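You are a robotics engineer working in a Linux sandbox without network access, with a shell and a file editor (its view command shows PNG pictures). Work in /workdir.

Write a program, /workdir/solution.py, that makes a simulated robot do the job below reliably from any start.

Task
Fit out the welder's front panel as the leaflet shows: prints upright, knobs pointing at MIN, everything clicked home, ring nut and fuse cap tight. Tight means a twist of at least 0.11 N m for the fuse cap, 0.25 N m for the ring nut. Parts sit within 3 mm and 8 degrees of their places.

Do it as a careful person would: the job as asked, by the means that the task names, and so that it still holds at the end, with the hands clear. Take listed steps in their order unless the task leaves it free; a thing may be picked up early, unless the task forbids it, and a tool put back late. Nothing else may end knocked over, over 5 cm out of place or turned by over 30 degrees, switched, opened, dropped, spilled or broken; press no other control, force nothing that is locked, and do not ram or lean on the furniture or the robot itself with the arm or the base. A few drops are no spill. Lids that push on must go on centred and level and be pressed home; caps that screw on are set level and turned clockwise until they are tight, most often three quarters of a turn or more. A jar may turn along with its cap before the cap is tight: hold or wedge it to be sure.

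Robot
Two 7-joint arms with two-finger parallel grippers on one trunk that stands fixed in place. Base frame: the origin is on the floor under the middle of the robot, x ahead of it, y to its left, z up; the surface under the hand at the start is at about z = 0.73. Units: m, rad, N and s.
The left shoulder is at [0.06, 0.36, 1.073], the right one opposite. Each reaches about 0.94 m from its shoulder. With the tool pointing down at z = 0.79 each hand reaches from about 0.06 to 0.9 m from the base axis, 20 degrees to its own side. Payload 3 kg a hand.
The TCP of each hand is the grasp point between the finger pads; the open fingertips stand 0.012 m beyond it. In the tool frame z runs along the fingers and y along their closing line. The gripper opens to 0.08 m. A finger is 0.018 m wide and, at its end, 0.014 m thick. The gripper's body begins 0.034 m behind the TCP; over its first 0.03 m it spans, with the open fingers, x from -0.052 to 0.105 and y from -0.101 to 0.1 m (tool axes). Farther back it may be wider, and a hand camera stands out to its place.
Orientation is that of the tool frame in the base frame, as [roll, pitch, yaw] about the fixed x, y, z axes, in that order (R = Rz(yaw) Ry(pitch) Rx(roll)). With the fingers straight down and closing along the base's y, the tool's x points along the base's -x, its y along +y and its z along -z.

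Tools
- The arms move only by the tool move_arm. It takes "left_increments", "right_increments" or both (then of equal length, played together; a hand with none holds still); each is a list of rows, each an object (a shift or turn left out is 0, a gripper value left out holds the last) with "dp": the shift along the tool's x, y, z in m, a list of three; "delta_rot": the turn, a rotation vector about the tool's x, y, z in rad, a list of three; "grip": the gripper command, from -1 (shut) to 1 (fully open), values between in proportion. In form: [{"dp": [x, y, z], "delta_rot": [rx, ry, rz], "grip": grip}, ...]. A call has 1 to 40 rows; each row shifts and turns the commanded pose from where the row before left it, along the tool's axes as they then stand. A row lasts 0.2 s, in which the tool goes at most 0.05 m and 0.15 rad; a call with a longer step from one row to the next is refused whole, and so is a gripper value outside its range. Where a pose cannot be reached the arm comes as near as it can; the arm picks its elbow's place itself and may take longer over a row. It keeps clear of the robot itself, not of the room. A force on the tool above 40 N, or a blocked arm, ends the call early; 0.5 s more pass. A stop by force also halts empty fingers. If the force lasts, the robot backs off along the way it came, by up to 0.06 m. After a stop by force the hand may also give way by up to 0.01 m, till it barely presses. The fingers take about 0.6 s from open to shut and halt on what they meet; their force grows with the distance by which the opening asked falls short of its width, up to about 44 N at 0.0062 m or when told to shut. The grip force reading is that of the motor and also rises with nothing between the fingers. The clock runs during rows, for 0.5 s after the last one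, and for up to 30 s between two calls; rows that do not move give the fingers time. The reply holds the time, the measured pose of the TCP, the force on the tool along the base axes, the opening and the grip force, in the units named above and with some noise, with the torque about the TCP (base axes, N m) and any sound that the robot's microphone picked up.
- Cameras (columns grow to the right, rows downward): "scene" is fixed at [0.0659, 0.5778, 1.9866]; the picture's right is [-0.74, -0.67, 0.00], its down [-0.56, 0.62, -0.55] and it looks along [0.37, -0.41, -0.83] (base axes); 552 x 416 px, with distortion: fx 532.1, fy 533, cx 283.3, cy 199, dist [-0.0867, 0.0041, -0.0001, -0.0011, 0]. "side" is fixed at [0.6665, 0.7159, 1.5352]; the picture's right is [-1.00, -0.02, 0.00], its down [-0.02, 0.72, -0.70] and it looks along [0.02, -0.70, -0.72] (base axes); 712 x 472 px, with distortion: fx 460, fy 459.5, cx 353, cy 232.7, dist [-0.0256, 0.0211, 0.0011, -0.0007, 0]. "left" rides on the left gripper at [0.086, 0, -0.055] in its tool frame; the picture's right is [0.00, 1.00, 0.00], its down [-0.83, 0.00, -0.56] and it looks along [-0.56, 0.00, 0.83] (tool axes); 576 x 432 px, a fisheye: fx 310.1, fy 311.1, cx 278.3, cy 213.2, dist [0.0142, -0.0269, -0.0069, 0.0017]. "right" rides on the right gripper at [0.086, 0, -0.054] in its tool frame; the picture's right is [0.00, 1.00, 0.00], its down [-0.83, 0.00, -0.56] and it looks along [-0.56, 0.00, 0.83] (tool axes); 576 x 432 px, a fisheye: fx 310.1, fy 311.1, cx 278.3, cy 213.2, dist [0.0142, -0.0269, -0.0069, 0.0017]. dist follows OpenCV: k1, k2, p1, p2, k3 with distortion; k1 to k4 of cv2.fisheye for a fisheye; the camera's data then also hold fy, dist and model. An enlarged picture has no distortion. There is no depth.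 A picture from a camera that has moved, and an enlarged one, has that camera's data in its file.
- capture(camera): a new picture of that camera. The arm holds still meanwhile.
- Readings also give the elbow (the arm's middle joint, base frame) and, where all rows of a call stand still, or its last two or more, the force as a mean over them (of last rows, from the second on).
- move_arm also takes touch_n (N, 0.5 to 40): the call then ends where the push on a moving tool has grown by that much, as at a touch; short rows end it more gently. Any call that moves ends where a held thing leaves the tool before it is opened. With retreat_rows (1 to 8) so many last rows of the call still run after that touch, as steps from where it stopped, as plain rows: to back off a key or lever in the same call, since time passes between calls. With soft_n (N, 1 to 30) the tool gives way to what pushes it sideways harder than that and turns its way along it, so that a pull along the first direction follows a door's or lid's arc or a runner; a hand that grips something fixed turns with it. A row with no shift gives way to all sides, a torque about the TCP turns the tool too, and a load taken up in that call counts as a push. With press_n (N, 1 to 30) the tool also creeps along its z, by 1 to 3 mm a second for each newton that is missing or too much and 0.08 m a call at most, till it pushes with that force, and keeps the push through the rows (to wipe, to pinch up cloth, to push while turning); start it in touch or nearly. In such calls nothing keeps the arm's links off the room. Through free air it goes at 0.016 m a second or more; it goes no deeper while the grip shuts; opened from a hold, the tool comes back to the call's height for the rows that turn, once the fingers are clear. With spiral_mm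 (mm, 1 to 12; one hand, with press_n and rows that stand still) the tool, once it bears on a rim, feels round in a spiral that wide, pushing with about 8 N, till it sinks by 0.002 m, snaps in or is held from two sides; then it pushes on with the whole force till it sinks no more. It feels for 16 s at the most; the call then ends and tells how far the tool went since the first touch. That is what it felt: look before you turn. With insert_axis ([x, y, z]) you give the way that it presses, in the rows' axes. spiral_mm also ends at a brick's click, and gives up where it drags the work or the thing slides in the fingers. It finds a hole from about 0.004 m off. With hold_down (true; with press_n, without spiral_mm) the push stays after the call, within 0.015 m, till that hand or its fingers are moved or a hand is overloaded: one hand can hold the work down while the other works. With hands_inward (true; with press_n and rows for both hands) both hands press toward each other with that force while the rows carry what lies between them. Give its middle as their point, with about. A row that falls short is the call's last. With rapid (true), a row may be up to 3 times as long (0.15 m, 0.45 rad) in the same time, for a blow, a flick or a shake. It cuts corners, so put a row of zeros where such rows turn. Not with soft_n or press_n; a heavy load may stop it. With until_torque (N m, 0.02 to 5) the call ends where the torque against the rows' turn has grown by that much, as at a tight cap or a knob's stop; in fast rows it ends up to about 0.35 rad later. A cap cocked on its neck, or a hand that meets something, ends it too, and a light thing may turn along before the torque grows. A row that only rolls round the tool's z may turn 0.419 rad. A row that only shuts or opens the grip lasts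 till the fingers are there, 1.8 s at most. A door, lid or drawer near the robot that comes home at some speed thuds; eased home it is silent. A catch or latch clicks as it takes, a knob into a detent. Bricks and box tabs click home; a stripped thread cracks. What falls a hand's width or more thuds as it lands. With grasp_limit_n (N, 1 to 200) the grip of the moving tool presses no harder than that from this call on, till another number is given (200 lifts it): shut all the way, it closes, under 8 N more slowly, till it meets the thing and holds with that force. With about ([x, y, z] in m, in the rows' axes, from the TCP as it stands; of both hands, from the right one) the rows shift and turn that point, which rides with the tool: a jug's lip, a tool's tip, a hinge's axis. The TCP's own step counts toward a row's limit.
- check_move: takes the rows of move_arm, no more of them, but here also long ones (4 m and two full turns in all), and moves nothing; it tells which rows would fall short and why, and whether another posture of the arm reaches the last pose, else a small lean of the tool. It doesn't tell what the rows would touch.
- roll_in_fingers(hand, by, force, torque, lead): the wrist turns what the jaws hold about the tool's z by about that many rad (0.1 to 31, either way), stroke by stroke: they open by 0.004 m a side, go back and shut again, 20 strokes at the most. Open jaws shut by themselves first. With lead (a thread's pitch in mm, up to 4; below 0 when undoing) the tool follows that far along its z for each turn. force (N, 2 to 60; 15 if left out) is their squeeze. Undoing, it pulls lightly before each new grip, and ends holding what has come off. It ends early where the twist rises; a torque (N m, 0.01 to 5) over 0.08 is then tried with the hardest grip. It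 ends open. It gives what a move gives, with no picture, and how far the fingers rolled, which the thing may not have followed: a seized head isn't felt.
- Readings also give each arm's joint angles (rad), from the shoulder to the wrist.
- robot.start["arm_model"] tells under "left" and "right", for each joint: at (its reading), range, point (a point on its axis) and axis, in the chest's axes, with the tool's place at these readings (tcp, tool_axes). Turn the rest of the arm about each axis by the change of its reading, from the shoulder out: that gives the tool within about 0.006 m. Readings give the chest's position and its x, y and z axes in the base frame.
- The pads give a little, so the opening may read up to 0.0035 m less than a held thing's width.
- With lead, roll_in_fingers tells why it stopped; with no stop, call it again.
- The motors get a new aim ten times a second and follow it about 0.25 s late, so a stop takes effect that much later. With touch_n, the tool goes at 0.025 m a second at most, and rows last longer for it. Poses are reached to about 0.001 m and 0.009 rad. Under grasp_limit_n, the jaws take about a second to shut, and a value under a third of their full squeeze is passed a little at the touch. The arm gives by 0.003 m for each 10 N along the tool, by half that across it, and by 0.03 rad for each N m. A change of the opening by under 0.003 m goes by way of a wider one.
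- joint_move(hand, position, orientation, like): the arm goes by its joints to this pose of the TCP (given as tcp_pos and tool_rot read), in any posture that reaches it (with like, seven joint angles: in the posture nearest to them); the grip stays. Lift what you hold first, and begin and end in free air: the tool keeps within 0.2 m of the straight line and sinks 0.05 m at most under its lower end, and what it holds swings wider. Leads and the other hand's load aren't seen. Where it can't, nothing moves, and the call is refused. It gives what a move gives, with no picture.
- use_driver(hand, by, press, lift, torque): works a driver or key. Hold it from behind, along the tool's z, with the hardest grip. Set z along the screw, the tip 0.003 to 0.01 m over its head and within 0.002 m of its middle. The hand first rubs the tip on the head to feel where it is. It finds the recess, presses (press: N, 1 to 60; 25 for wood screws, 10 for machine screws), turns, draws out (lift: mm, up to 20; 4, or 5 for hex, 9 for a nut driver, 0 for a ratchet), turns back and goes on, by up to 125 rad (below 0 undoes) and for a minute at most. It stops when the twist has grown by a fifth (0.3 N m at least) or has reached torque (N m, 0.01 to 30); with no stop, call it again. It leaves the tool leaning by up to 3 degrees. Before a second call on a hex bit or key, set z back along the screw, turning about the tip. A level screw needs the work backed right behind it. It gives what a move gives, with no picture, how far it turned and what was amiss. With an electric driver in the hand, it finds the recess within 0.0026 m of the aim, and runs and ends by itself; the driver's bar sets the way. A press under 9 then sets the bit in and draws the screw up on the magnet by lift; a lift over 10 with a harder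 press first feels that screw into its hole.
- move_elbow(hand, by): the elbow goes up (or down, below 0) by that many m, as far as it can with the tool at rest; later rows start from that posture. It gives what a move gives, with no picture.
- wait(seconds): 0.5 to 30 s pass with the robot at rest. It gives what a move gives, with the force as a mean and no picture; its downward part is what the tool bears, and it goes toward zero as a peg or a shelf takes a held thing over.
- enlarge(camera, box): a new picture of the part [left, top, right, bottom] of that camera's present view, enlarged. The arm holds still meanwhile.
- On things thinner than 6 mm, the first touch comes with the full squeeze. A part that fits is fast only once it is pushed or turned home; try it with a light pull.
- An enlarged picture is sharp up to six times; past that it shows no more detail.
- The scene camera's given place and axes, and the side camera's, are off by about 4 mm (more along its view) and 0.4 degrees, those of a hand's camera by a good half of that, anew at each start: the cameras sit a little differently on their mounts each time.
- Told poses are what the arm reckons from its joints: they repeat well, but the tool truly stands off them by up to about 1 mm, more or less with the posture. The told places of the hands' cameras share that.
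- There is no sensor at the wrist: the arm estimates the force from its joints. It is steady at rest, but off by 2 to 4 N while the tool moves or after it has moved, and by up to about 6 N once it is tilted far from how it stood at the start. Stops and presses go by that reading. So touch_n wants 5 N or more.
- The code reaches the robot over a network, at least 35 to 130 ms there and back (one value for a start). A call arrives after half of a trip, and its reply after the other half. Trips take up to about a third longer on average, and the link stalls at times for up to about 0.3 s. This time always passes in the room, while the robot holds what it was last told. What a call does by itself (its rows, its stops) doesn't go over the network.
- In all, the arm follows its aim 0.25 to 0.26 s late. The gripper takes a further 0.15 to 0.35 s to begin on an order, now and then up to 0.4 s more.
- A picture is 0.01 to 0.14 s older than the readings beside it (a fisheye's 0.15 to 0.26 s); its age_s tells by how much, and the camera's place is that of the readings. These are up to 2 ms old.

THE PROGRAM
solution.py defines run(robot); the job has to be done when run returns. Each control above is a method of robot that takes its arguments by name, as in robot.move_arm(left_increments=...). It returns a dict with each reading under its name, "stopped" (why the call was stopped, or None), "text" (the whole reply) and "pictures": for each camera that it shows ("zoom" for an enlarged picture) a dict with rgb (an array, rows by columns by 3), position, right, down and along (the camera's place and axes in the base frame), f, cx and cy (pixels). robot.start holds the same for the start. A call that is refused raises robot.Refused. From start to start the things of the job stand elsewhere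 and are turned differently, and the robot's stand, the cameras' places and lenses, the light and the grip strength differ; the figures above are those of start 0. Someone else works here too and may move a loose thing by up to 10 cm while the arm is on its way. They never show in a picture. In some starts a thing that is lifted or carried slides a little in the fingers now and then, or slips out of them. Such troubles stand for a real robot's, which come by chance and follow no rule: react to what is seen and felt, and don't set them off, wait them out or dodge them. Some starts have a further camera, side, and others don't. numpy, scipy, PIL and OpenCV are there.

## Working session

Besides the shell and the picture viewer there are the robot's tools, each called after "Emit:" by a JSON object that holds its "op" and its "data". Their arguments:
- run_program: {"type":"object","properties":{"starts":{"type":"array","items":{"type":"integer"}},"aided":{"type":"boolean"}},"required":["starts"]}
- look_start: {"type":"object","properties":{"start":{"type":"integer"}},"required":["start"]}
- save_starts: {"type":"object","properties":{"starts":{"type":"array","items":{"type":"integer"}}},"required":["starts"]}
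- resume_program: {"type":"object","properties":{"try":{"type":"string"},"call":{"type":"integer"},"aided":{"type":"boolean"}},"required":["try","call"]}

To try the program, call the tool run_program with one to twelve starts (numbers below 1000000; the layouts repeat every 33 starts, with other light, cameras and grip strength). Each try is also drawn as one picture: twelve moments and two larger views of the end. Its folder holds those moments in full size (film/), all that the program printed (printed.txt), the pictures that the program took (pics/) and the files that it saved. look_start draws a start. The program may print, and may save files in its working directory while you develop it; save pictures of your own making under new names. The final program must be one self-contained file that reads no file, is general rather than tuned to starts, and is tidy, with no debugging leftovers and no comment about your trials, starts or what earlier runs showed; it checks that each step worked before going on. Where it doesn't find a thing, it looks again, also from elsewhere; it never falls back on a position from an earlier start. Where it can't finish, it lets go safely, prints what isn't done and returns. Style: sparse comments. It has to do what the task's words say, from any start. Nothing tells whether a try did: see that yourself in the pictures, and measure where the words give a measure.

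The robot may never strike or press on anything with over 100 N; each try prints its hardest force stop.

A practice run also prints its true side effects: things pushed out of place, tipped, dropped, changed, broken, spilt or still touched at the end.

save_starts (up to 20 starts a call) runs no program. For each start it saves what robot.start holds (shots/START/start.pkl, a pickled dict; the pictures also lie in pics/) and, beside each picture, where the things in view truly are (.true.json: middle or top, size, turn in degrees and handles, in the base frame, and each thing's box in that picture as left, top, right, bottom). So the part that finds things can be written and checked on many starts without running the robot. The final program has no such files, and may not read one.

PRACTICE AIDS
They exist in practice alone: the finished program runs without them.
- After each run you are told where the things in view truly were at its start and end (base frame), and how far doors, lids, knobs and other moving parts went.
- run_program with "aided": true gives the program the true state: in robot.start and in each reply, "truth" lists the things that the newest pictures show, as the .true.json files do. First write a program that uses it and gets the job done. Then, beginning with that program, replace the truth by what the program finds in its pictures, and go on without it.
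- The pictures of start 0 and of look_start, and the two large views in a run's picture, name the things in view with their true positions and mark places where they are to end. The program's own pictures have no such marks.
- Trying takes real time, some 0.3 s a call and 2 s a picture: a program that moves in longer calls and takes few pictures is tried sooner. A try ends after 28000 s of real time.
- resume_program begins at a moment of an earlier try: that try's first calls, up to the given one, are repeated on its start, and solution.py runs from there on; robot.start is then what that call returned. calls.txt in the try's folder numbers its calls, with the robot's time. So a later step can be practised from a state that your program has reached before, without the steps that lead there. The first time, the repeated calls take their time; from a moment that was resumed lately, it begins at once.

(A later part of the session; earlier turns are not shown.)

```bash
cd /workdir; wc -l src/*.py; cat dev/build.sh; cat src/a_core.py
```

```text
   220 src/a_core.py
   142 src/b_view.py
   251 src/c_bench.py
   376 src/d_parts.py
   315 src/e_find.py
   354 src/f_plan.py
   540 src/g_job.py
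  2198 total
#!/bin/bash
# build.sh [final]
cd /workdir
if [ "$1" = final ]; then cat src/*.py | grep -v '#DEV' | python3 -c "
import sys; s=sys.stdin.read(); print(s.replace('    job = Job(robot)\n        job.run()','    Job(robot).run()'),end='')" > solution.py
else cat src/*.py dev/spy.py $2 > solution.py; fi
python3 -m py_compile solution.py && wc -l solution.py
"""Fits out the welder's front panel, following the leaflet's steps."""
import functools
import itertools
import math

import cv2
import numpy as np
from scipy import ndimage
from scipy.optimize import least_squares, linear_sum_assignment, minimize
from scipy.spatial.transform import Rotation

MM = 0.001
DEG = math.pi / 180
TABLE_Z = 0.73
HANDS = ("left", "right")
DOWN = np.diag([-1.0, 1.0, -1.0])
SHOULDER = {"left": np.array([0.06, 0.36, 1.073]), "right": np.array([0.06, -0.36, 1.073])}
SIDE = {"left": 1, "right": -1}
CAMERA_PITCH = 0.596
ELBOW_UP = [0, -0.45, 0, 2.0, 0, 1.6, 0]


class Trouble(Exception):
    """A step did not work out; the caller may look again and retry."""


# ---------------------------------------------------------------- geometry

def turn(vector):
    return cv2.Rodrigues(np.asarray(vector, float))[0]


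def turn_of(matrix):
    return Rotation.from_matrix(matrix).as_rotvec()


def yawed(angle):
    return turn([0, 0, angle])


def frame(position=(0, 0, 0), rotation=np.eye(3)):
    pose = np.eye(4)
    pose[:3, :3], pose[:3, 3] = rotation, position
    return pose


def inverse(pose):
    return frame(-pose[:3, :3].T @ pose[:3, 3], pose[:3, :3].T)


def apply(pose, points):
    return np.asarray(points) @ pose[:3, :3].T + pose[:3, 3]


def shifted(pose, shift):
    return frame(pose[:3, 3] + shift, pose[:3, :3])


def raised(pose, height):
    return shifted(pose, [0, 0, height])


def unit(vectors):
    return vectors / (np.linalg.norm(vectors, axis=-1, keepdims=True) + 1e-12)


def wrap(angle):
    return (angle + math.pi) % (2 * math.pi) - math.pi


def tilt_of(pose):
    return math.acos(np.clip(pose[2, 2], -1, 1))


def lean_and_yaw(rotation):
    """Splits a rotation into a lean (rotation vector) that follows a turn about the vertical."""
    axis = np.array([-rotation[1, 2], rotation[0, 2], 0.0])
    size = np.linalg.norm(axis)
    lean = axis / size * math.atan2(size, rotation[2, 2]) if size > 1e-9 else np.zeros(3)
    flat = turn(-lean) @ rotation
    return lean, math.atan2(flat[1, 0], flat[0, 0])


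# ---------------------------------------------------------------- arms

def attitude(name, pose):
    """The tool's lean and yaw, the yaw counted so that it never passes through the wrist's stop."""
    lean, yaw = lean_and_yaw(pose[:3, :3] @ DOWN)
    ahead = pose[:3, 3] - SHOULDER[name]
    centre = math.atan2(ahead[1], ahead[0]) - SIDE[name] * 45 * DEG
    return np.array([lean[0], lean[1], centre + wrap(yaw - centre)])


def path_through(name, poses, step, swing=0.14):
    path = [poses[0]]
    for a, b in zip(poses, poses[1:]):
        start = attitude(name, a)
        change = attitude(name, b) - start
        shift = b[:3, 3] - a[:3, 3]
        angle = np.linalg.norm(change[:2]) + abs(change[2])
        count = math.ceil(max(np.linalg.norm(shift) / step, angle / swing) - 1e-6)
        for share in np.arange(1, count + 1) / max(count, 1):
            x, y, yaw = start + share * change
            path.append(frame(a[:3, 3] + share * shift, turn([x, y, 0]) @ yawed(yaw) @ DOWN))
    return path


class Arm:
    def __init__(self, robot, name):
        self.robot, self.name = robot, name
        self.reply = robot.start
        self.lens = robot.start["pictures"][name]
        self.mount = inverse(self.pose) @ camera_frame(self.lens)
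        self.correction = np.zeros(6)
        self.mat_tones, self.heard, self.loaded = [], "", False

    @property
    def pose(self):
        rotation = Rotation.from_euler("xyz", self.reply[self.name + "_tool_rot"]).as_matrix()
        return frame(self.reply[self.name + "_tcp_pos"], rotation)

    @property
    def opening(self):
        return self.reply[self.name + "_opening"]

    @property
    def joints(self):
        return np.array(self.reply[self.name + "_joint angles"])

    @property
    def elbow_out(self):
        return SIDE[self.name] * self.reply[self.name + "_elbow"][1]

    def swing(self, pose, posture):
        """Goes there by the joints."""
        orientation = Rotation.from_matrix(pose[:3, :3]).as_euler("xyz").tolist()
        try:
            self.reply = self.robot.joint_move(hand=self.name, position=pose[:3, 3].tolist(),
                                               orientation=orientation, like=list(map(float, posture)))
        except self.robot.Refused:
            self.reply = self.robot.move_elbow(hand=self.name, by=0.3)

    def tuck(self):
        """Turning the tool makes the elbow drift outward; this brings it back."""
        if self.elbow_out > SIDE[self.name] * Posture(self.name, self.pose[None]).elbow[0, 1] + 0.012:
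            twist = np.clip(self.joints[2], -0.45, 0.45)
            self.swing(self.pose, self.joints + twist * np.array([1.3, 0, -1.5, 0, 0, 0, 0]))
            self.rest()

    @staticmethod
    def rows(path):
        steps = [inverse(a) @ b for a, b in zip(path, path[1:])]
        return [{"dp": s[:3, 3].tolist(), "delta_rot": turn_of(s[:3, :3]).tolist()} for s in steps]

    def send(self, rows, **options):
        self.reply = self.robot.move_arm(**{self.name + "_increments": rows}, **options)
        self.heard += str(self.reply.get("heard") or "")
        return self.reply

    def move(self, *poses, step=0.04, opening=None, pause=0, leeway=np.inf, **options):
        """Goes through the poses and stands still for some rows; returns whether the last pose was reached.

        leeway: how far out the elbow may go."""
        rows = self.rows(path_through(self.name, [self.pose, *poses], step)) + [{} for _ in range(pause)] or [{}]
        if opening is not None:
            rows[len(rows) // 3]["grip"] = grip_for(opening)
        while rows:
            drifts = [0.09 * np.linalg.norm(row.get("delta_rot", 0)) + 0.35 * np.linalg.norm(row.get("dp", 0))
                      for row in rows[:40]]
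            count = max(np.searchsorted(np.cumsum(drifts), leeway - self.elbow_out), 3)
            if self.send(rows[:count], **options)["stopped"]:
                return False
            rows = rows[count:]
            if self.elbow_out > leeway - 0.045:
                self.tuck()
        return self.near(poses[-1], 8 * MM, 0.06)

    def ease(self, pose, force=10):
        """Goes there slowly and stops at a touch; returns whether it got there."""
        self.move(pose, step=0.005, touch_n=force)
        return self.near(pose, 2 * MM, 0.03)

    def rest(self):
        self.send([{}])

    def near(self, pose, distance, angle):
        off = inverse(self.pose) @ pose
        return np.linalg.norm(off[:3, 3]) < distance and np.linalg.norm(turn_of(off[:3, :3])) < angle

    def settle(self, pose):
        for _ in range(2):
            if self.near(pose, 0.45 * MM, 0.006):
                break
            self.move(pose)
        return self.near(pose, 2.2 * MM, 0.03)

    def open(self, width):
        self.send([{"grip": grip_for(width)}])

    def shut(self, force):
        self.send([{"grip": -1}], grasp_limit_n=force)

    def roll(self, angle, lead, **options):
        self.reply = self.robot.roll_in_fingers(hand=self.name, by=angle, force=30, lead=lead, **options)
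        return self.reply

    def looking(self, position, heading, slant):
        """The tool pose that puts the camera there, slanted from the vertical toward the heading."""
        rotation = yawed(heading) @ turn([0, CAMERA_PITCH - slant, 0]) @ DOWN
        return frame(np.asarray(position) - rotation @ self.mount[:3, 3], rotation)


def grip_for(width):
    return float(min(1.0, width / 0.04 - 1))


def camera_frame(picture):
    axes = np.column_stack([picture["right"], picture["down"], picture["along"]])
    left, _, right = np.linalg.svd(axes)
    return frame(picture["position"], left @ right)
```

```bash
cd /workdir; cat src/g_job.py
```

```text
# ---------------------------------------------------------------- the job

TRAVEL_Z = 0.865
HOVER = 0.045


def at_least(pose, z):
    return raised(pose, max(0, z - pose[2, 3]))


def way_up(pose):
    """The steepest way out for fingers that stand beside a part."""
    return unit(np.array([0, 0, 1]) - pose[2, 1] * pose[:3, 1])


class Job:
    def __init__(self, robot):
        self.robot = robot
        self.arms = {name: Arm(robot, name) for name in HANDS}
        self.parts = leaflet_steps()
        self.guesses, self.failures = [], []
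        self.first_views, self.bench, self.panel, self.panels = None, None, None, None

    def room(self, without=None):
        return Room(self.bench, [part for part in self.parts if part is not without and part.pose is not None])

    # ------------------------------------------------------------ moving

    def park(self, arm):
        """Brings the arm to rest above its side of the bench; returns whether it had to move."""
        rest = frame((0.48, SIDE[arm.name] * 0.36, 1.2), DOWN)
        if arm.near(rest, 0.02, 0.2):
            return False
        if self.bench is None:
            arm.move(at_least(arm.pose, 1.02), rest)
        else:
            self.travel(arm, rest, self.room())
        if arm.pose[2, 3] > 0.92 and (abs(arm.joints[2]) > 0.15 or not arm.near(rest, 0.02, 0.2)):
            arm.swing(rest, ELBOW_UP)
        return True

    def use(self, name):
        """That arm in a good posture, with the other one out of its way."""
        self.park(self.arms[HANDS[1 - HANDS.index(name)]])
        if abs(self.arms[name].joints[2]) > 0.8:
            self.park(self.arms[name])
        return self.arms[name]

    @staticmethod
    def route(name, start, goal, room):
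        """Poses that lead up, across and down to the goal, as clear of everything as can be."""
        def drawn_back(pose):
            return shifted(pose, [min(0, 0.56 - pose[0, 3]), 0, 0])

        best = (np.inf, None)
        for height, detour in itertools.product((TRAVEL_Z, 0.93, 1.03), (False, True)):
            up, over = at_least(start, height), at_least(goal, height)
            way = [up, drawn_back(up), drawn_back(over), over] if detour else [up, over]
            path = np.array(path_through(name, way, 0.02))
            fault = np.maximum(0.03 - room.clearance(name, path, 0.06, 0.014, 0.014), 0).sum()
            fault += 0.05 * np.isinf(strain(name, path)).sum()
            if fault < best[0] - 0.002:
                best = fault, way
            if not fault:
                break
        return [*best[1], goal]

    def travel(self, arm, goal, room, **options):
        wall = self.bench.left if arm.name == "left" else -self.bench.right
        return arm.move(*self.route(arm.name, arm.pose, goal, room), leeway=wall - 0.105, **options)

    def reachable(self, arm, stops, room):
        """Asks the robot whether the arm can follow the routes through the stops."""
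        way = [arm.pose]
        for stop in stops:
            way += self.route(arm.name, way[-1], stop, room)
        path = path_through(arm.name, way, 0.5, 0.6)
        try:
            reply = self.robot.check_move(**{arm.name + "_increments": Arm.rows(path)})
        except self.robot.Refused:
            return True
        log('check', arm.name, reply['text'][:230]) if 'fall short' in reply['text'] else None #DEV
        return "fall short" not in reply["text"]

    # ------------------------------------------------------------ looking

    def wide_view(self, arm):
        return View(self.robot.capture(camera=arm.name)["pictures"][arm.name], arm)

    def zoom(self, arm, point, reach):
        """An enlarged view of what lies within reach of the point."""
        lens = arm.lens
        local = apply(inverse(arm.pose @ arm.mount @ frame(arm.correction[:3], turn(arm.correction[3:]))), point)
        middle = lens_pixels(local, lens["f"], np.array([lens["cx"], lens["cy"]]), lens["dist"])
        size = np.array(lens["rgb"].shape[1::-1])
        half = int(np.clip(lens["f"] * math.atan2(reach, np.linalg.norm(local)), 46, size[1] / 2 - 2))
        column, row = (int(c) for c in np.clip(middle, half, size - half))
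        reply = self.robot.enlarge(camera=arm.name, box=[column - half, row - half, column + half, row + half])
        return View(reply["pictures"]["zoom"], arm)

    def vantages(self, arm, point, distances, count, room):
        """Tool poses from which the camera sees the point well, from different sides."""
        poses, rays, costs = [], [], []
        for heading, slant, distance in itertools.product(np.arange(-150, 181, 30) * DEG,
                                                          np.array([10, 24, 38, 50]) * DEG, distances):
            rays.append(yawed(heading) @ (math.sin(slant), 0, -math.cos(slant)))
            poses.append(arm.looking(point - distance * rays[-1], heading, slant))
            hidden = 1 - self.bench.in_sight(point + disc(0.025, -0.004, 8), point - distance * rays[-1]).mean()
            costs.append(4 * hidden + 8 * (distance - distances[0]) + 0.4 * slant ** 2)
        poses, rays = np.array(poses), np.array(rays)
        costs = costs + 0.5 * strain(arm.name, poses)
        costs[room.clearance(arm.name, poses, 0.08, 0.014, 0.014) < 0.02] = np.inf
        chosen = []
        while len(chosen) < count and np.isfinite(costs.min()):
            chosen.append(costs.argmin())
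            costs += 1.5 * np.exp(-np.square(rays - rays[chosen[-1]]).sum(-1) / 0.4)
            costs[chosen[-1]] = np.inf
        return sorted(poses[chosen], key=lambda pose: attitude(arm.name, pose)[2])

    def views_of(self, arm, point, distances, count, reach=None):
        room, views = self.room(), []
        for pose in self.vantages(arm, point, distances, count, room):
            self.travel(arm, pose, room, pause=2)
            views.append(self.zoom(arm, point, reach) if reach else self.wide_view(arm))
        return views

    def sweep(self):
        """Wide views of the whole bench, lane by lane from the middle outward."""
        views = []
        for name in HANDS:
            arm, stations = self.use(name), [(0.43, 14), (0.56, 24), (0.68, 34)]
            self.park(arm)
            for lane in (0.11, 0.32, 0.53):
                if lane > 0.4:
                    _, _, right, left = mat_extent(mat_seen(views))
                    lane = min(lane, (left if name == "left" else -right) - 0.14)
                    if lane < 0.37:
                        break
                for x, slant in stations:
                    arm.move(arm.looking((x, SIDE[name] * lane, 1.06), 0, slant * DEG), pause=2)
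                    views.append(self.wide_view(arm))
                stations.reverse()
        return views

    def locate_panel(self):
        for _ in range(3):
            self.first_views = self.sweep()
            panel = find_panel(self.first_views)
            if panel is not None:
                self.bench = Bench(self.first_views, panel)
                near = [view for name in HANDS[::-1]
                        for view in self.views_of(self.use(name), panel[:3, 3], (0.25, 0.32), 5, 0.14)]
                self.panel, self.panels = calibrate(near, panel)
            if self.panel is not None:
                log('panel', self.panel[:3, 3], lean_and_yaw(self.panel[:3, :3])[1] / DEG, 'arms', (self.panels['left'] - self.panel)[:3, 3] * 1000, [a.correction * 1000 for a in self.arms.values()]) #DEV
                for view in self.first_views:
                    view.place(view.arm.correction)
                return
        raise Trouble("the panel is not to be seen")

    def survey(self, views):
        """Finds the bench's fixed things and the loose parts."""
        self.bench = Bench(views, self.panel)
        for part in self.parts:
            if part.mounted:
                self.bench.add(part)
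        for view in views:
            earlier = min(self.first_views, key=lambda first: np.linalg.norm(first.position - view.position))
            if earlier is not view and np.linalg.norm(earlier.position - view.position) < 0.01:
                view.compare(earlier)
        self.guesses = []
        self.search(views, ~self.bench.panel if views is self.first_views else self.bench.inside)

    def search(self, views, region):
        """Replaces what is known of the region by what the views show."""
        parts = [part for part in self.parts if not part.mounted]
        self.guesses = [guess for guess in self.guesses if not self.bench.height(guess.middle, region)]
        self.guesses += guess_places([part for part in parts if part.shape is not FUSE], views, self.bench, region)
        self.assign()
        log('search', ' '.join(f'{p.name[:2]}{p.name.split()[-1][0]}:' + (describe(p.guess) if p.guess else 'NONE') for p in parts)) #DEV

    def assign(self):
        chosen = share_out([guess for guess in self.guesses if not guess.part.mounted])
        for part in self.parts:
            if not part.mounted:
                part.guess = chosen.get(part)
                part.pose = part.guess and part.guess.pose

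    def forget(self, point, radius):
        self.guesses = [guess for guess in self.guesses if np.linalg.norm((guess.middle - point)[:2]) > radius]

    def nearer_hand(self, point):
        return "left" if point[1] > 0 else "right"

    def inspect(self, part, hand=None):
        """Looks closely at where the part is thought to be, and settles what is there."""
        point, doubtful = part.middle, tilt_of(part.pose) > 0.01 or not part.guess.coloured
        hints = {part: []}
        for guess in sorted(self.guesses, key=lambda guess: -guess.worth):
            if guess.overlaps(part.guess) and guess.worth > 0.15 * part.guess.worth and not guess.part.mounted:
                hints.setdefault(guess.part, []).extend([guess.pose] * (tilt_of(guess.pose) > 0.01))
        for other in self.parts:
            unsure = not (other.mounted or other.guess and other.guess.coloured and other.guess.agreement > 0.45)
            if doubtful and unsure and FUSE not in (part.shape, other.shape):
                hints.setdefault(other, [])
        reach = max(other.shape.radius for other in hints) + LOOK_MARGIN + 0.008
        arm = self.use(hand or self.nearer_hand(point))
        views = self.views_of(arm, point, (0.21, 0.27, 0.35), 3 if doubtful else 2, reach)
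        if not views:
            raise Trouble(f"there is no view of the {part.name}")
        self.forget(point, 0.6 * part.shape.radius)
        found = close_guesses(list(hints), views, point[:2], self.bench, hints)
        self.guesses += found
        self.assign()
        log('inspect', part.name, arm.name, len(views), [g.part.name + ':' + describe(g) for g in sorted(found, key=lambda g: -g.worth)[:3]]) #DEV

    def look_for_fuse(self, part, xy, loose):
        """The fuse is too small for the wide views, so it is searched for in enlarged ones."""
        views = self.views_of(self.use(self.nearer_hand(xy)), np.r_[xy, BOARD_Z], (0.33, 0.38), 3, 0.14)
        found = fuse_guesses(part, views, xy, self.bench, loose) if views else []
        self.guesses += found
        self.assign()
        log('fuse', xy, [describe(g) for g in found]) #DEV

    def look_around(self, point):
        views = self.views_of(self.use(self.nearer_hand(point)), np.r_[point[:2], TABLE_Z], (0.32, 0.38), 4)
        self.search(views, np.linalg.norm(BENCH.points(0)[..., :2] - point[:2], axis=-1) < 0.16)

    def searches(self, part):
        """Searches ever wider; yields after each step what a guess must be worth to be looked into."""
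        yield 12
        if part.shape is FUSE:
            labels, count = ndimage.label(self.bench.boards)
            boards = [BENCH.at(ndimage.center_of_mass(labels == i + 1), 0)[:2] for i in range(count)]
            first = self.panel[:2, 3] if part.last_seen is None else part.last_seen[:2]
            around = sorted(first + corners((-0.17, 0, 0.17), np.arange(-2, 3) * 0.17, (0,))[:, :2],
                            key=lambda xy: np.linalg.norm(xy - first))
            places = [(xy, False) for xy in sorted(boards, key=lambda xy: xy[1])]
            places.insert(len(places) if part.last_seen is None else 0, (first, True))
            for xy, loose in places + [(xy, True) for xy in around[1:] if self.bench.height(xy, self.bench.inside)]:
                self.look_for_fuse(part, xy, loose)
                yield 12
        else:
            if part.last_seen is not None:
                self.look_around(part.last_seen)
                yield 12
            self.survey(self.sweep())
            yield 12
        yield 0

    def find(self, part):
        """Makes sure of where the part is."""
        for least in self.searches(part):
            for _ in range(4):
                if part.guess is None or part.guess.worth < least or part.guess.views:
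                    break
                if part.last_seen is None and part.shape is not FUSE:
                    part.last_seen = part.middle
                plan = next(plans_for(part, self.room(part), self.panels), None) if part.guess.upright else None
                self.inspect(part, plan and plan.hand)
            if part.guess is not None and part.guess.views:
                part.last_seen = part.middle
                return
        raise Trouble(f"the {part.name} is not to be found")

    # ------------------------------------------------------------ taking and setting down

    def choose(self, part):
        room, refused = self.room(part), []
        for plan in plans_for(part, room, self.panels, self.failures):
            stops = np.array([part.pose @ plan.grip, plan.goal @ plan.hold])
            if any(hand == plan.hand and np.abs(stops - other).max() < 0.3 for hand, other in refused):
                continue
            arm = self.use(plan.hand)
            if self.reachable(arm, stops, room) or self.park(arm) and self.reachable(arm, stops, room):
                log('plan', part.name, plan.hand, 'final' if plan.final else 'stage', f'{plan.cost:.1f} pitch {np.arccos(-plan.hold[2, 2]) / DEG:.0f} at', plan.hold[:3, 3] * 1000, f'w {plan.width * 1000:.0f} open {plan.opening * 1000:.0f} rel {plan.release * 1000:.0f} goal', plan.goal[:3, 3], f'tilt {tilt_of(plan.goal) / DEG:.0f}') #DEV
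                return plan
            refused.append((plan.hand, stops))
            if len(refused) > 7:
                break
        return None

    def last_look(self, arm, part):
        """From just above the part: it must still be there, and its pose is made more exact."""
        guess = part.guess
        view = self.zoom(arm, part.middle, part.shape.radius + LOOK_MARGIN + 0.004)
        *earlier, last = fine_patches([part], [*guess.views, view], part.middle, self.bench)
        alone = refine([last], guess.shape, guess.pose, np.eye(6)[:2], [3 * MM])
        here, there = (agreement([last], guess.shape, pose) for pose in (guess.pose, alone))
        log('last look', describe(Guess(part, guess.shape, guess.pose, [last])), f'bare {last.bare(guess.shape, guess.pose):.2f} there {there:.2f} alone', (alone - guess.pose)[:3, 3] * 1000) #DEV
        if (last.bare(guess.shape, guess.pose) > 0.3 and here < 0.3
                or np.linalg.norm((alone - guess.pose)[:3, 3]) > 3.5 * MM and there > max(here + 0.15, 0.4)):
            raise Trouble(f"the {part.name} has moved")
        if here > 0.5 * guess.agreement:
            freedoms = freedoms_of(guess.shape, guess.pose, guess.upright)
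            part.pose = refine([last] * len(earlier) + earlier, guess.shape, guess.pose, freedoms, [0.7 * MM])
        if guess.upright and part.shape.dial:
            part.pose = part.pose @ frame(rotation=yawed(print_turn(part.shape, part.pose, [*guess.views, view])))
            log('turned', describe(Guess(part, guess.shape, part.pose))) #DEV

    def take(self, arm, part, plan):
        grip = part.pose @ plan.grip
        back = way_up(grip)
        if not self.travel(arm, shifted(grip, HOVER * back), self.room(part), opening=plan.opening, pause=2):
            self.failures.append((arm.name, grip))
            self.park(arm)
            raise Trouble(f"the arm does not get to the {part.name}")
        self.last_look(arm, part)
        grip = part.pose @ plan.grip
        self.failures.append((arm.name, grip))
        arm.settle(shifted(grip, 0.7 * HOVER * back))
        if not arm.ease(grip) or not arm.settle(grip):
            log('blocked', (arm.pose - grip)[:3, 3] * 1000, arm.reply['stopped']) #DEV
            arm.move(shifted(arm.pose, HOVER * back), step=0.01)
            raise Trouble(f"the fingers do not get to the {part.name}")
        arm.shut(15 if part.shape is FUSE else 200)
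        log('grip', f'{arm.opening * 1000:.1f} of {plan.width * 1000:.1f}', arm.reply[arm.name + '_force']) #DEV
        least, most = (-4.5 * MM, 2 * MM) if plan.final else (-max(0.35 * plan.width, 4.5 * MM), 9 * MM)
        if not max(plan.width + least, 2.5 * MM) < arm.opening < plan.width + most:
            self.let_go(arm, plan.opening)
            raise Trouble(f"the fingers missed the {part.name}")
        self.failures.pop()
        self.forget(part.middle, 0.6 * part.shape.radius)
        self.guesses = [guess for guess in self.guesses if guess.part is not part or not guess.views]
        arm.loaded, part.pose, part.guess = True, None, None
        if not self.on_thread(arm, part, plan):
            arm.move(shifted(grip, HOVER * back), step=0.012)
            self.check_held(arm, part)

    def on_thread(self, arm, part, plan):
        """Whether a part that screws on is so far down that it must not be pulled."""
        off = (arm.pose @ inverse(plan.hold) - part.target(self.panels[arm.name]))[:3, 3]
        return bool(part.thread) and np.linalg.norm(off[:2]) < 5 * MM and off[2] < part.entry - part.seat - 4.5 * MM

    def expect(self, part, pose):
        """Notes where a part has just been left."""
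        self.guesses += [Guess(other, other.shape, pose) for other in self.parts
                         if other is part or other.twin_of(part) and not other.mounted]
        self.assign()

    def check_held(self, arm, part):
        if arm.reply["stopped"]:
            arm.rest()
        part.last_seen = arm.pose[:3, 3]
        if arm.opening < 2.5 * MM:
            arm.loaded, target = False, part.target(self.panel)
            if np.linalg.norm((target[:3, 3] - part.last_seen)[:2]) < 0.025:
                self.expect(part, raised(target, part.entry - part.seat))
            raise Trouble(f"the {part.name} slipped out of the fingers")

    def carry(self, arm, part, goal):
        for _ in range(2):
            arrived = self.travel(arm, goal, self.room())
            self.check_held(arm, part)
            if arrived:
                return
        raise Trouble(f"the {part.name} cannot be carried there")

    def let_go(self, arm, opening):
        arm.open(max(opening, arm.opening + 4 * MM))
        arm.loaded = False
        arm.move(shifted(arm.pose, HOVER * way_up(arm.pose)), step=0.012, pause=2)

    def put_down(self, arm, part, plan):
        down = plan.goal @ plan.hold
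        self.carry(arm, part, raised(down, 0.025))
        arm.ease(raised(down, 0.3 * MM), 6)
        self.check_held(arm, part)
        pose = arm.pose @ inverse(plan.hold)
        log('put down', (arm.pose - down)[:3, 3] * 1000, arm.reply['stopped']) #DEV
        self.let_go(arm, plan.release)
        if tilt_of(pose) < 40 * DEG:
            pose = resting(part.shape, yawed(lean_and_yaw(pose[:3, :3])[1]), pose[:2, 3], TABLE_Z)
        self.expect(part, pose)

    def put_aside(self, arm, part, plan):
        """Frees the hand of a part that could not be brought to its goal."""
        room = self.room()
        try:
            if arm.ease(raised(arm.pose, 0.02), 15) and set_down(plan, part.shape, plan.goal[:3, :3], room,
                                                                 room.free_spots(3)):
                self.put_down(arm, part, plan)
        except Trouble as trouble:
            print(trouble)
        if arm.loaded:
            arm.ease(raised(arm.pose, TABLE_Z - arm.pose[2, 3]), 6)
            part.last_seen = arm.pose[:3, 3]
            self.let_go(arm, plan.opening)

    # ------------------------------------------------------------ mounting

    def insert(self, arm, part, plan):
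        """Feels the part into its hole."""
        seat, depth = plan.goal @ plan.hold, part.entry - part.seat
        above = raised(seat, self.panels[arm.name][2, 3] + part.entry + 4 * MM - plan.goal[2, 3])
        pressing = {"insert_axis": (-seat[2, :3]).tolist(), "press_n": 25 if part.clicks else 12}
        if self.on_thread(arm, part, plan):
            arm.send([{}] * 10, **pressing)
            return
        self.carry(arm, part, raised(above, 0.022))
        arm.settle(raised(above, 0.022))
        self.zoom(arm, apply(arm.pose @ inverse(plan.hold), part.shape.middle), part.shape.radius + 0.012) #DEV
        log('in hand', part.name, truth_in_hand(part, arm.pose @ inverse(plan.hold))) #DEV
        # Feeling about in a hole that a loose part has already found would only drag it askew.
        loose = not (part.clicks or part.thread or part.shape is FUSE)
        for spiral in [{}] * loose + [{"spiral_mm": 3}, {"spiral_mm": 6}]:
            arm.heard = ""
            if arm.ease(above):
                arm.settle(above)
            self.check_held(arm, part)
            arm.send([{}] * 10, **spiral, **pressing)
            why = str(arm.reply['stopped'])[-130:-43] #DEV
            self.check_held(arm, part)
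            log('insert', spiral.get('spiral_mm'), (arm.pose - seat)[:3, 3] * 1000, arm.heard, f'{arm.opening * 1000:.1f}', arm.reply[arm.name + '_force'], why) #DEV
            entered = arm.pose[2, 3] - seat[2, 3] < (depth - 4.5 * MM if spiral else 3 * MM)
            if part.clicks and entered and "snap" not in arm.heard:
                arm.send([{}] * 8, **pressing | {"press_n": 30})
                log('press', (arm.pose - seat)[:3, 3] * 1000, arm.heard) #DEV
            if "snap" in arm.heard or entered and not part.clicks:
                return
            if not arm.ease(raised(arm.pose, above[2, 3] + 3 * MM - arm.pose[2, 3]), 15 if part.thread else 35):
                if part.thread:
                    return
        raise Trouble(f"the {part.name} does not go in")

    def screw(self, arm, part, plan):
        """Turns the part till it is tight. If its thread has not caught properly, it is taken off again."""
        lead, travel, torque = part.thread
        seat, rolled = plan.goal @ plan.hold, 0
        if not arm.near(seat, 2.5 * MM, 0.03):
            arm.open(arm.opening + 6 * MM)
            arm.ease(seat)
        for _ in range(4):
            reply = arm.roll(12, lead, torque=torque)
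            log('roll', reply['fingers rolled'], reply['stopped'], reply.get('heard'), arm.pose[:3, 3]) #DEV
            rolled += abs(reply["fingers rolled"])
            if "torque" in (reply["stopped"] or ""):
                if rolled > 0.6 * 2 * math.pi * travel / lead:
                    return
                break
        arm.roll(-min(rolled + 3, 30), -lead)
        arm.shut(200)
        self.check_held(arm, part)
        raise Trouble(f"the {part.name} does not get tight")

    def press_home(self, arm, part, plan):
        """Presses on the part's top with the fingertips; returns how far it stands above its seat."""
        rotation = (plan.goal @ plan.hold)[:3, :3]
        edge = (np.clip(-0.09 * rotation[2, 0], -9 * MM, 9 * MM), 0, 12 * MM)
        top = apply(part.target(self.panels[arm.name]), 2 * part.shape.middle)
        touching = frame(top - rotation @ edge, rotation)
        arm.move(raised(touching, 0.02), opening=max(plan.width - 0.024, 0), pause=5)
        arm.ease(raised(touching, -5 * MM), 8)
        high = arm.pose[2, 3] - touching[2, 3]
        log('top', f'{high * 1000:.1f}', arm.reply[arm.name + '_force']) #DEV
        arm.move(raised(touching, HOVER), step=0.012, opening=plan.release, pause=4)
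        return high

    def mount(self, arm, part, plan):
        self.insert(arm, part, plan)
        if part.thread:
            self.screw(arm, part, plan)
        self.let_go(arm, 0 if part.thread else plan.release)
        pose, fault = part.target(self.panel), None
        if not (part.clicks or part.thread) and abs(self.press_home(arm, part, plan)) > 2.5 * MM:
            fault = "is not seated"
        elif part.shape.dial and not part.thread:
            view = self.zoom(arm, apply(pose, 2 * part.shape.middle), 0.025)
            log('turn', f'{print_turn(part.shape, pose, [view]) / DEG:.0f}', (_truth(part) or {}).get('yaw')) #DEV
            if abs(print_turn(part.shape, pose, [view])) > 6.5 * DEG:
                fault = "is not straight"
        if fault:
            self.expect(part, pose)
            raise Trouble(f"the {part.name} {fault}")
        log('mounted', part.name) #DEV
        part.pose, part.mounted = raised(pose, -part.thread[1] * MM if part.thread else 0), True
        self.bench.add(part)
        self.assign()

    def handle(self, part):
        """Takes the part and mounts it, or brings it to where that will be possible."""
        self.find(part)
        plan = self.choose(part)
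        if plan is None:
            part.guess.views = None
            raise Trouble(f"there is no way to take the {part.name}")
        arm = self.use(plan.hand)
        try:
            self.take(arm, part, plan)
            (self.mount if plan.final else self.put_down)(arm, part, plan)
        except Trouble:
            if arm.loaded:
                self.put_aside(arm, part, plan)
            elif part.guess is not None:
                part.guess.views = None
            raise

    def fit(self, part):
        troubles = []
        for _ in range(10):
            try:
                self.handle(part)
            except Trouble as trouble:
                print(trouble)
                troubles.append(str(trouble))
                if troubles.count(troubles[-1]) > (0 if "no way" in troubles[-1] or "not to be found" in troubles[-1] else 2): #DEV
                    break #DEV
            if part.mounted:
                return True
        return False

    def run(self):
        try:
            self.locate_panel()
            self.survey(self.first_views)
            for part in self.parts:
                if not self.fit(part):
                    print(f"not done: the {part.name}") #DEV
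                    continue #DEV
                    break
        except (Trouble, self.robot.Refused) as trouble:
            print(trouble)
        for arm in self.arms.values():
            self.park(arm)
        missing = [part.name for part in self.parts if not part.mounted]
        print("not done: " + ", ".join(missing) if missing else "the panel is fitted out")


def run(robot):
    robot = Spy(robot) #DEV
    job = Job(robot)
    robot.job = job #DEV
    try: #DEV
        job.run()
    except Exception as e: #DEV
        import traceback; log('CRASH', traceback.format_exc()); _print('CRASH', repr(e)[:200]) #DEV
    finally: #DEV
        robot.finish() #DEV
```

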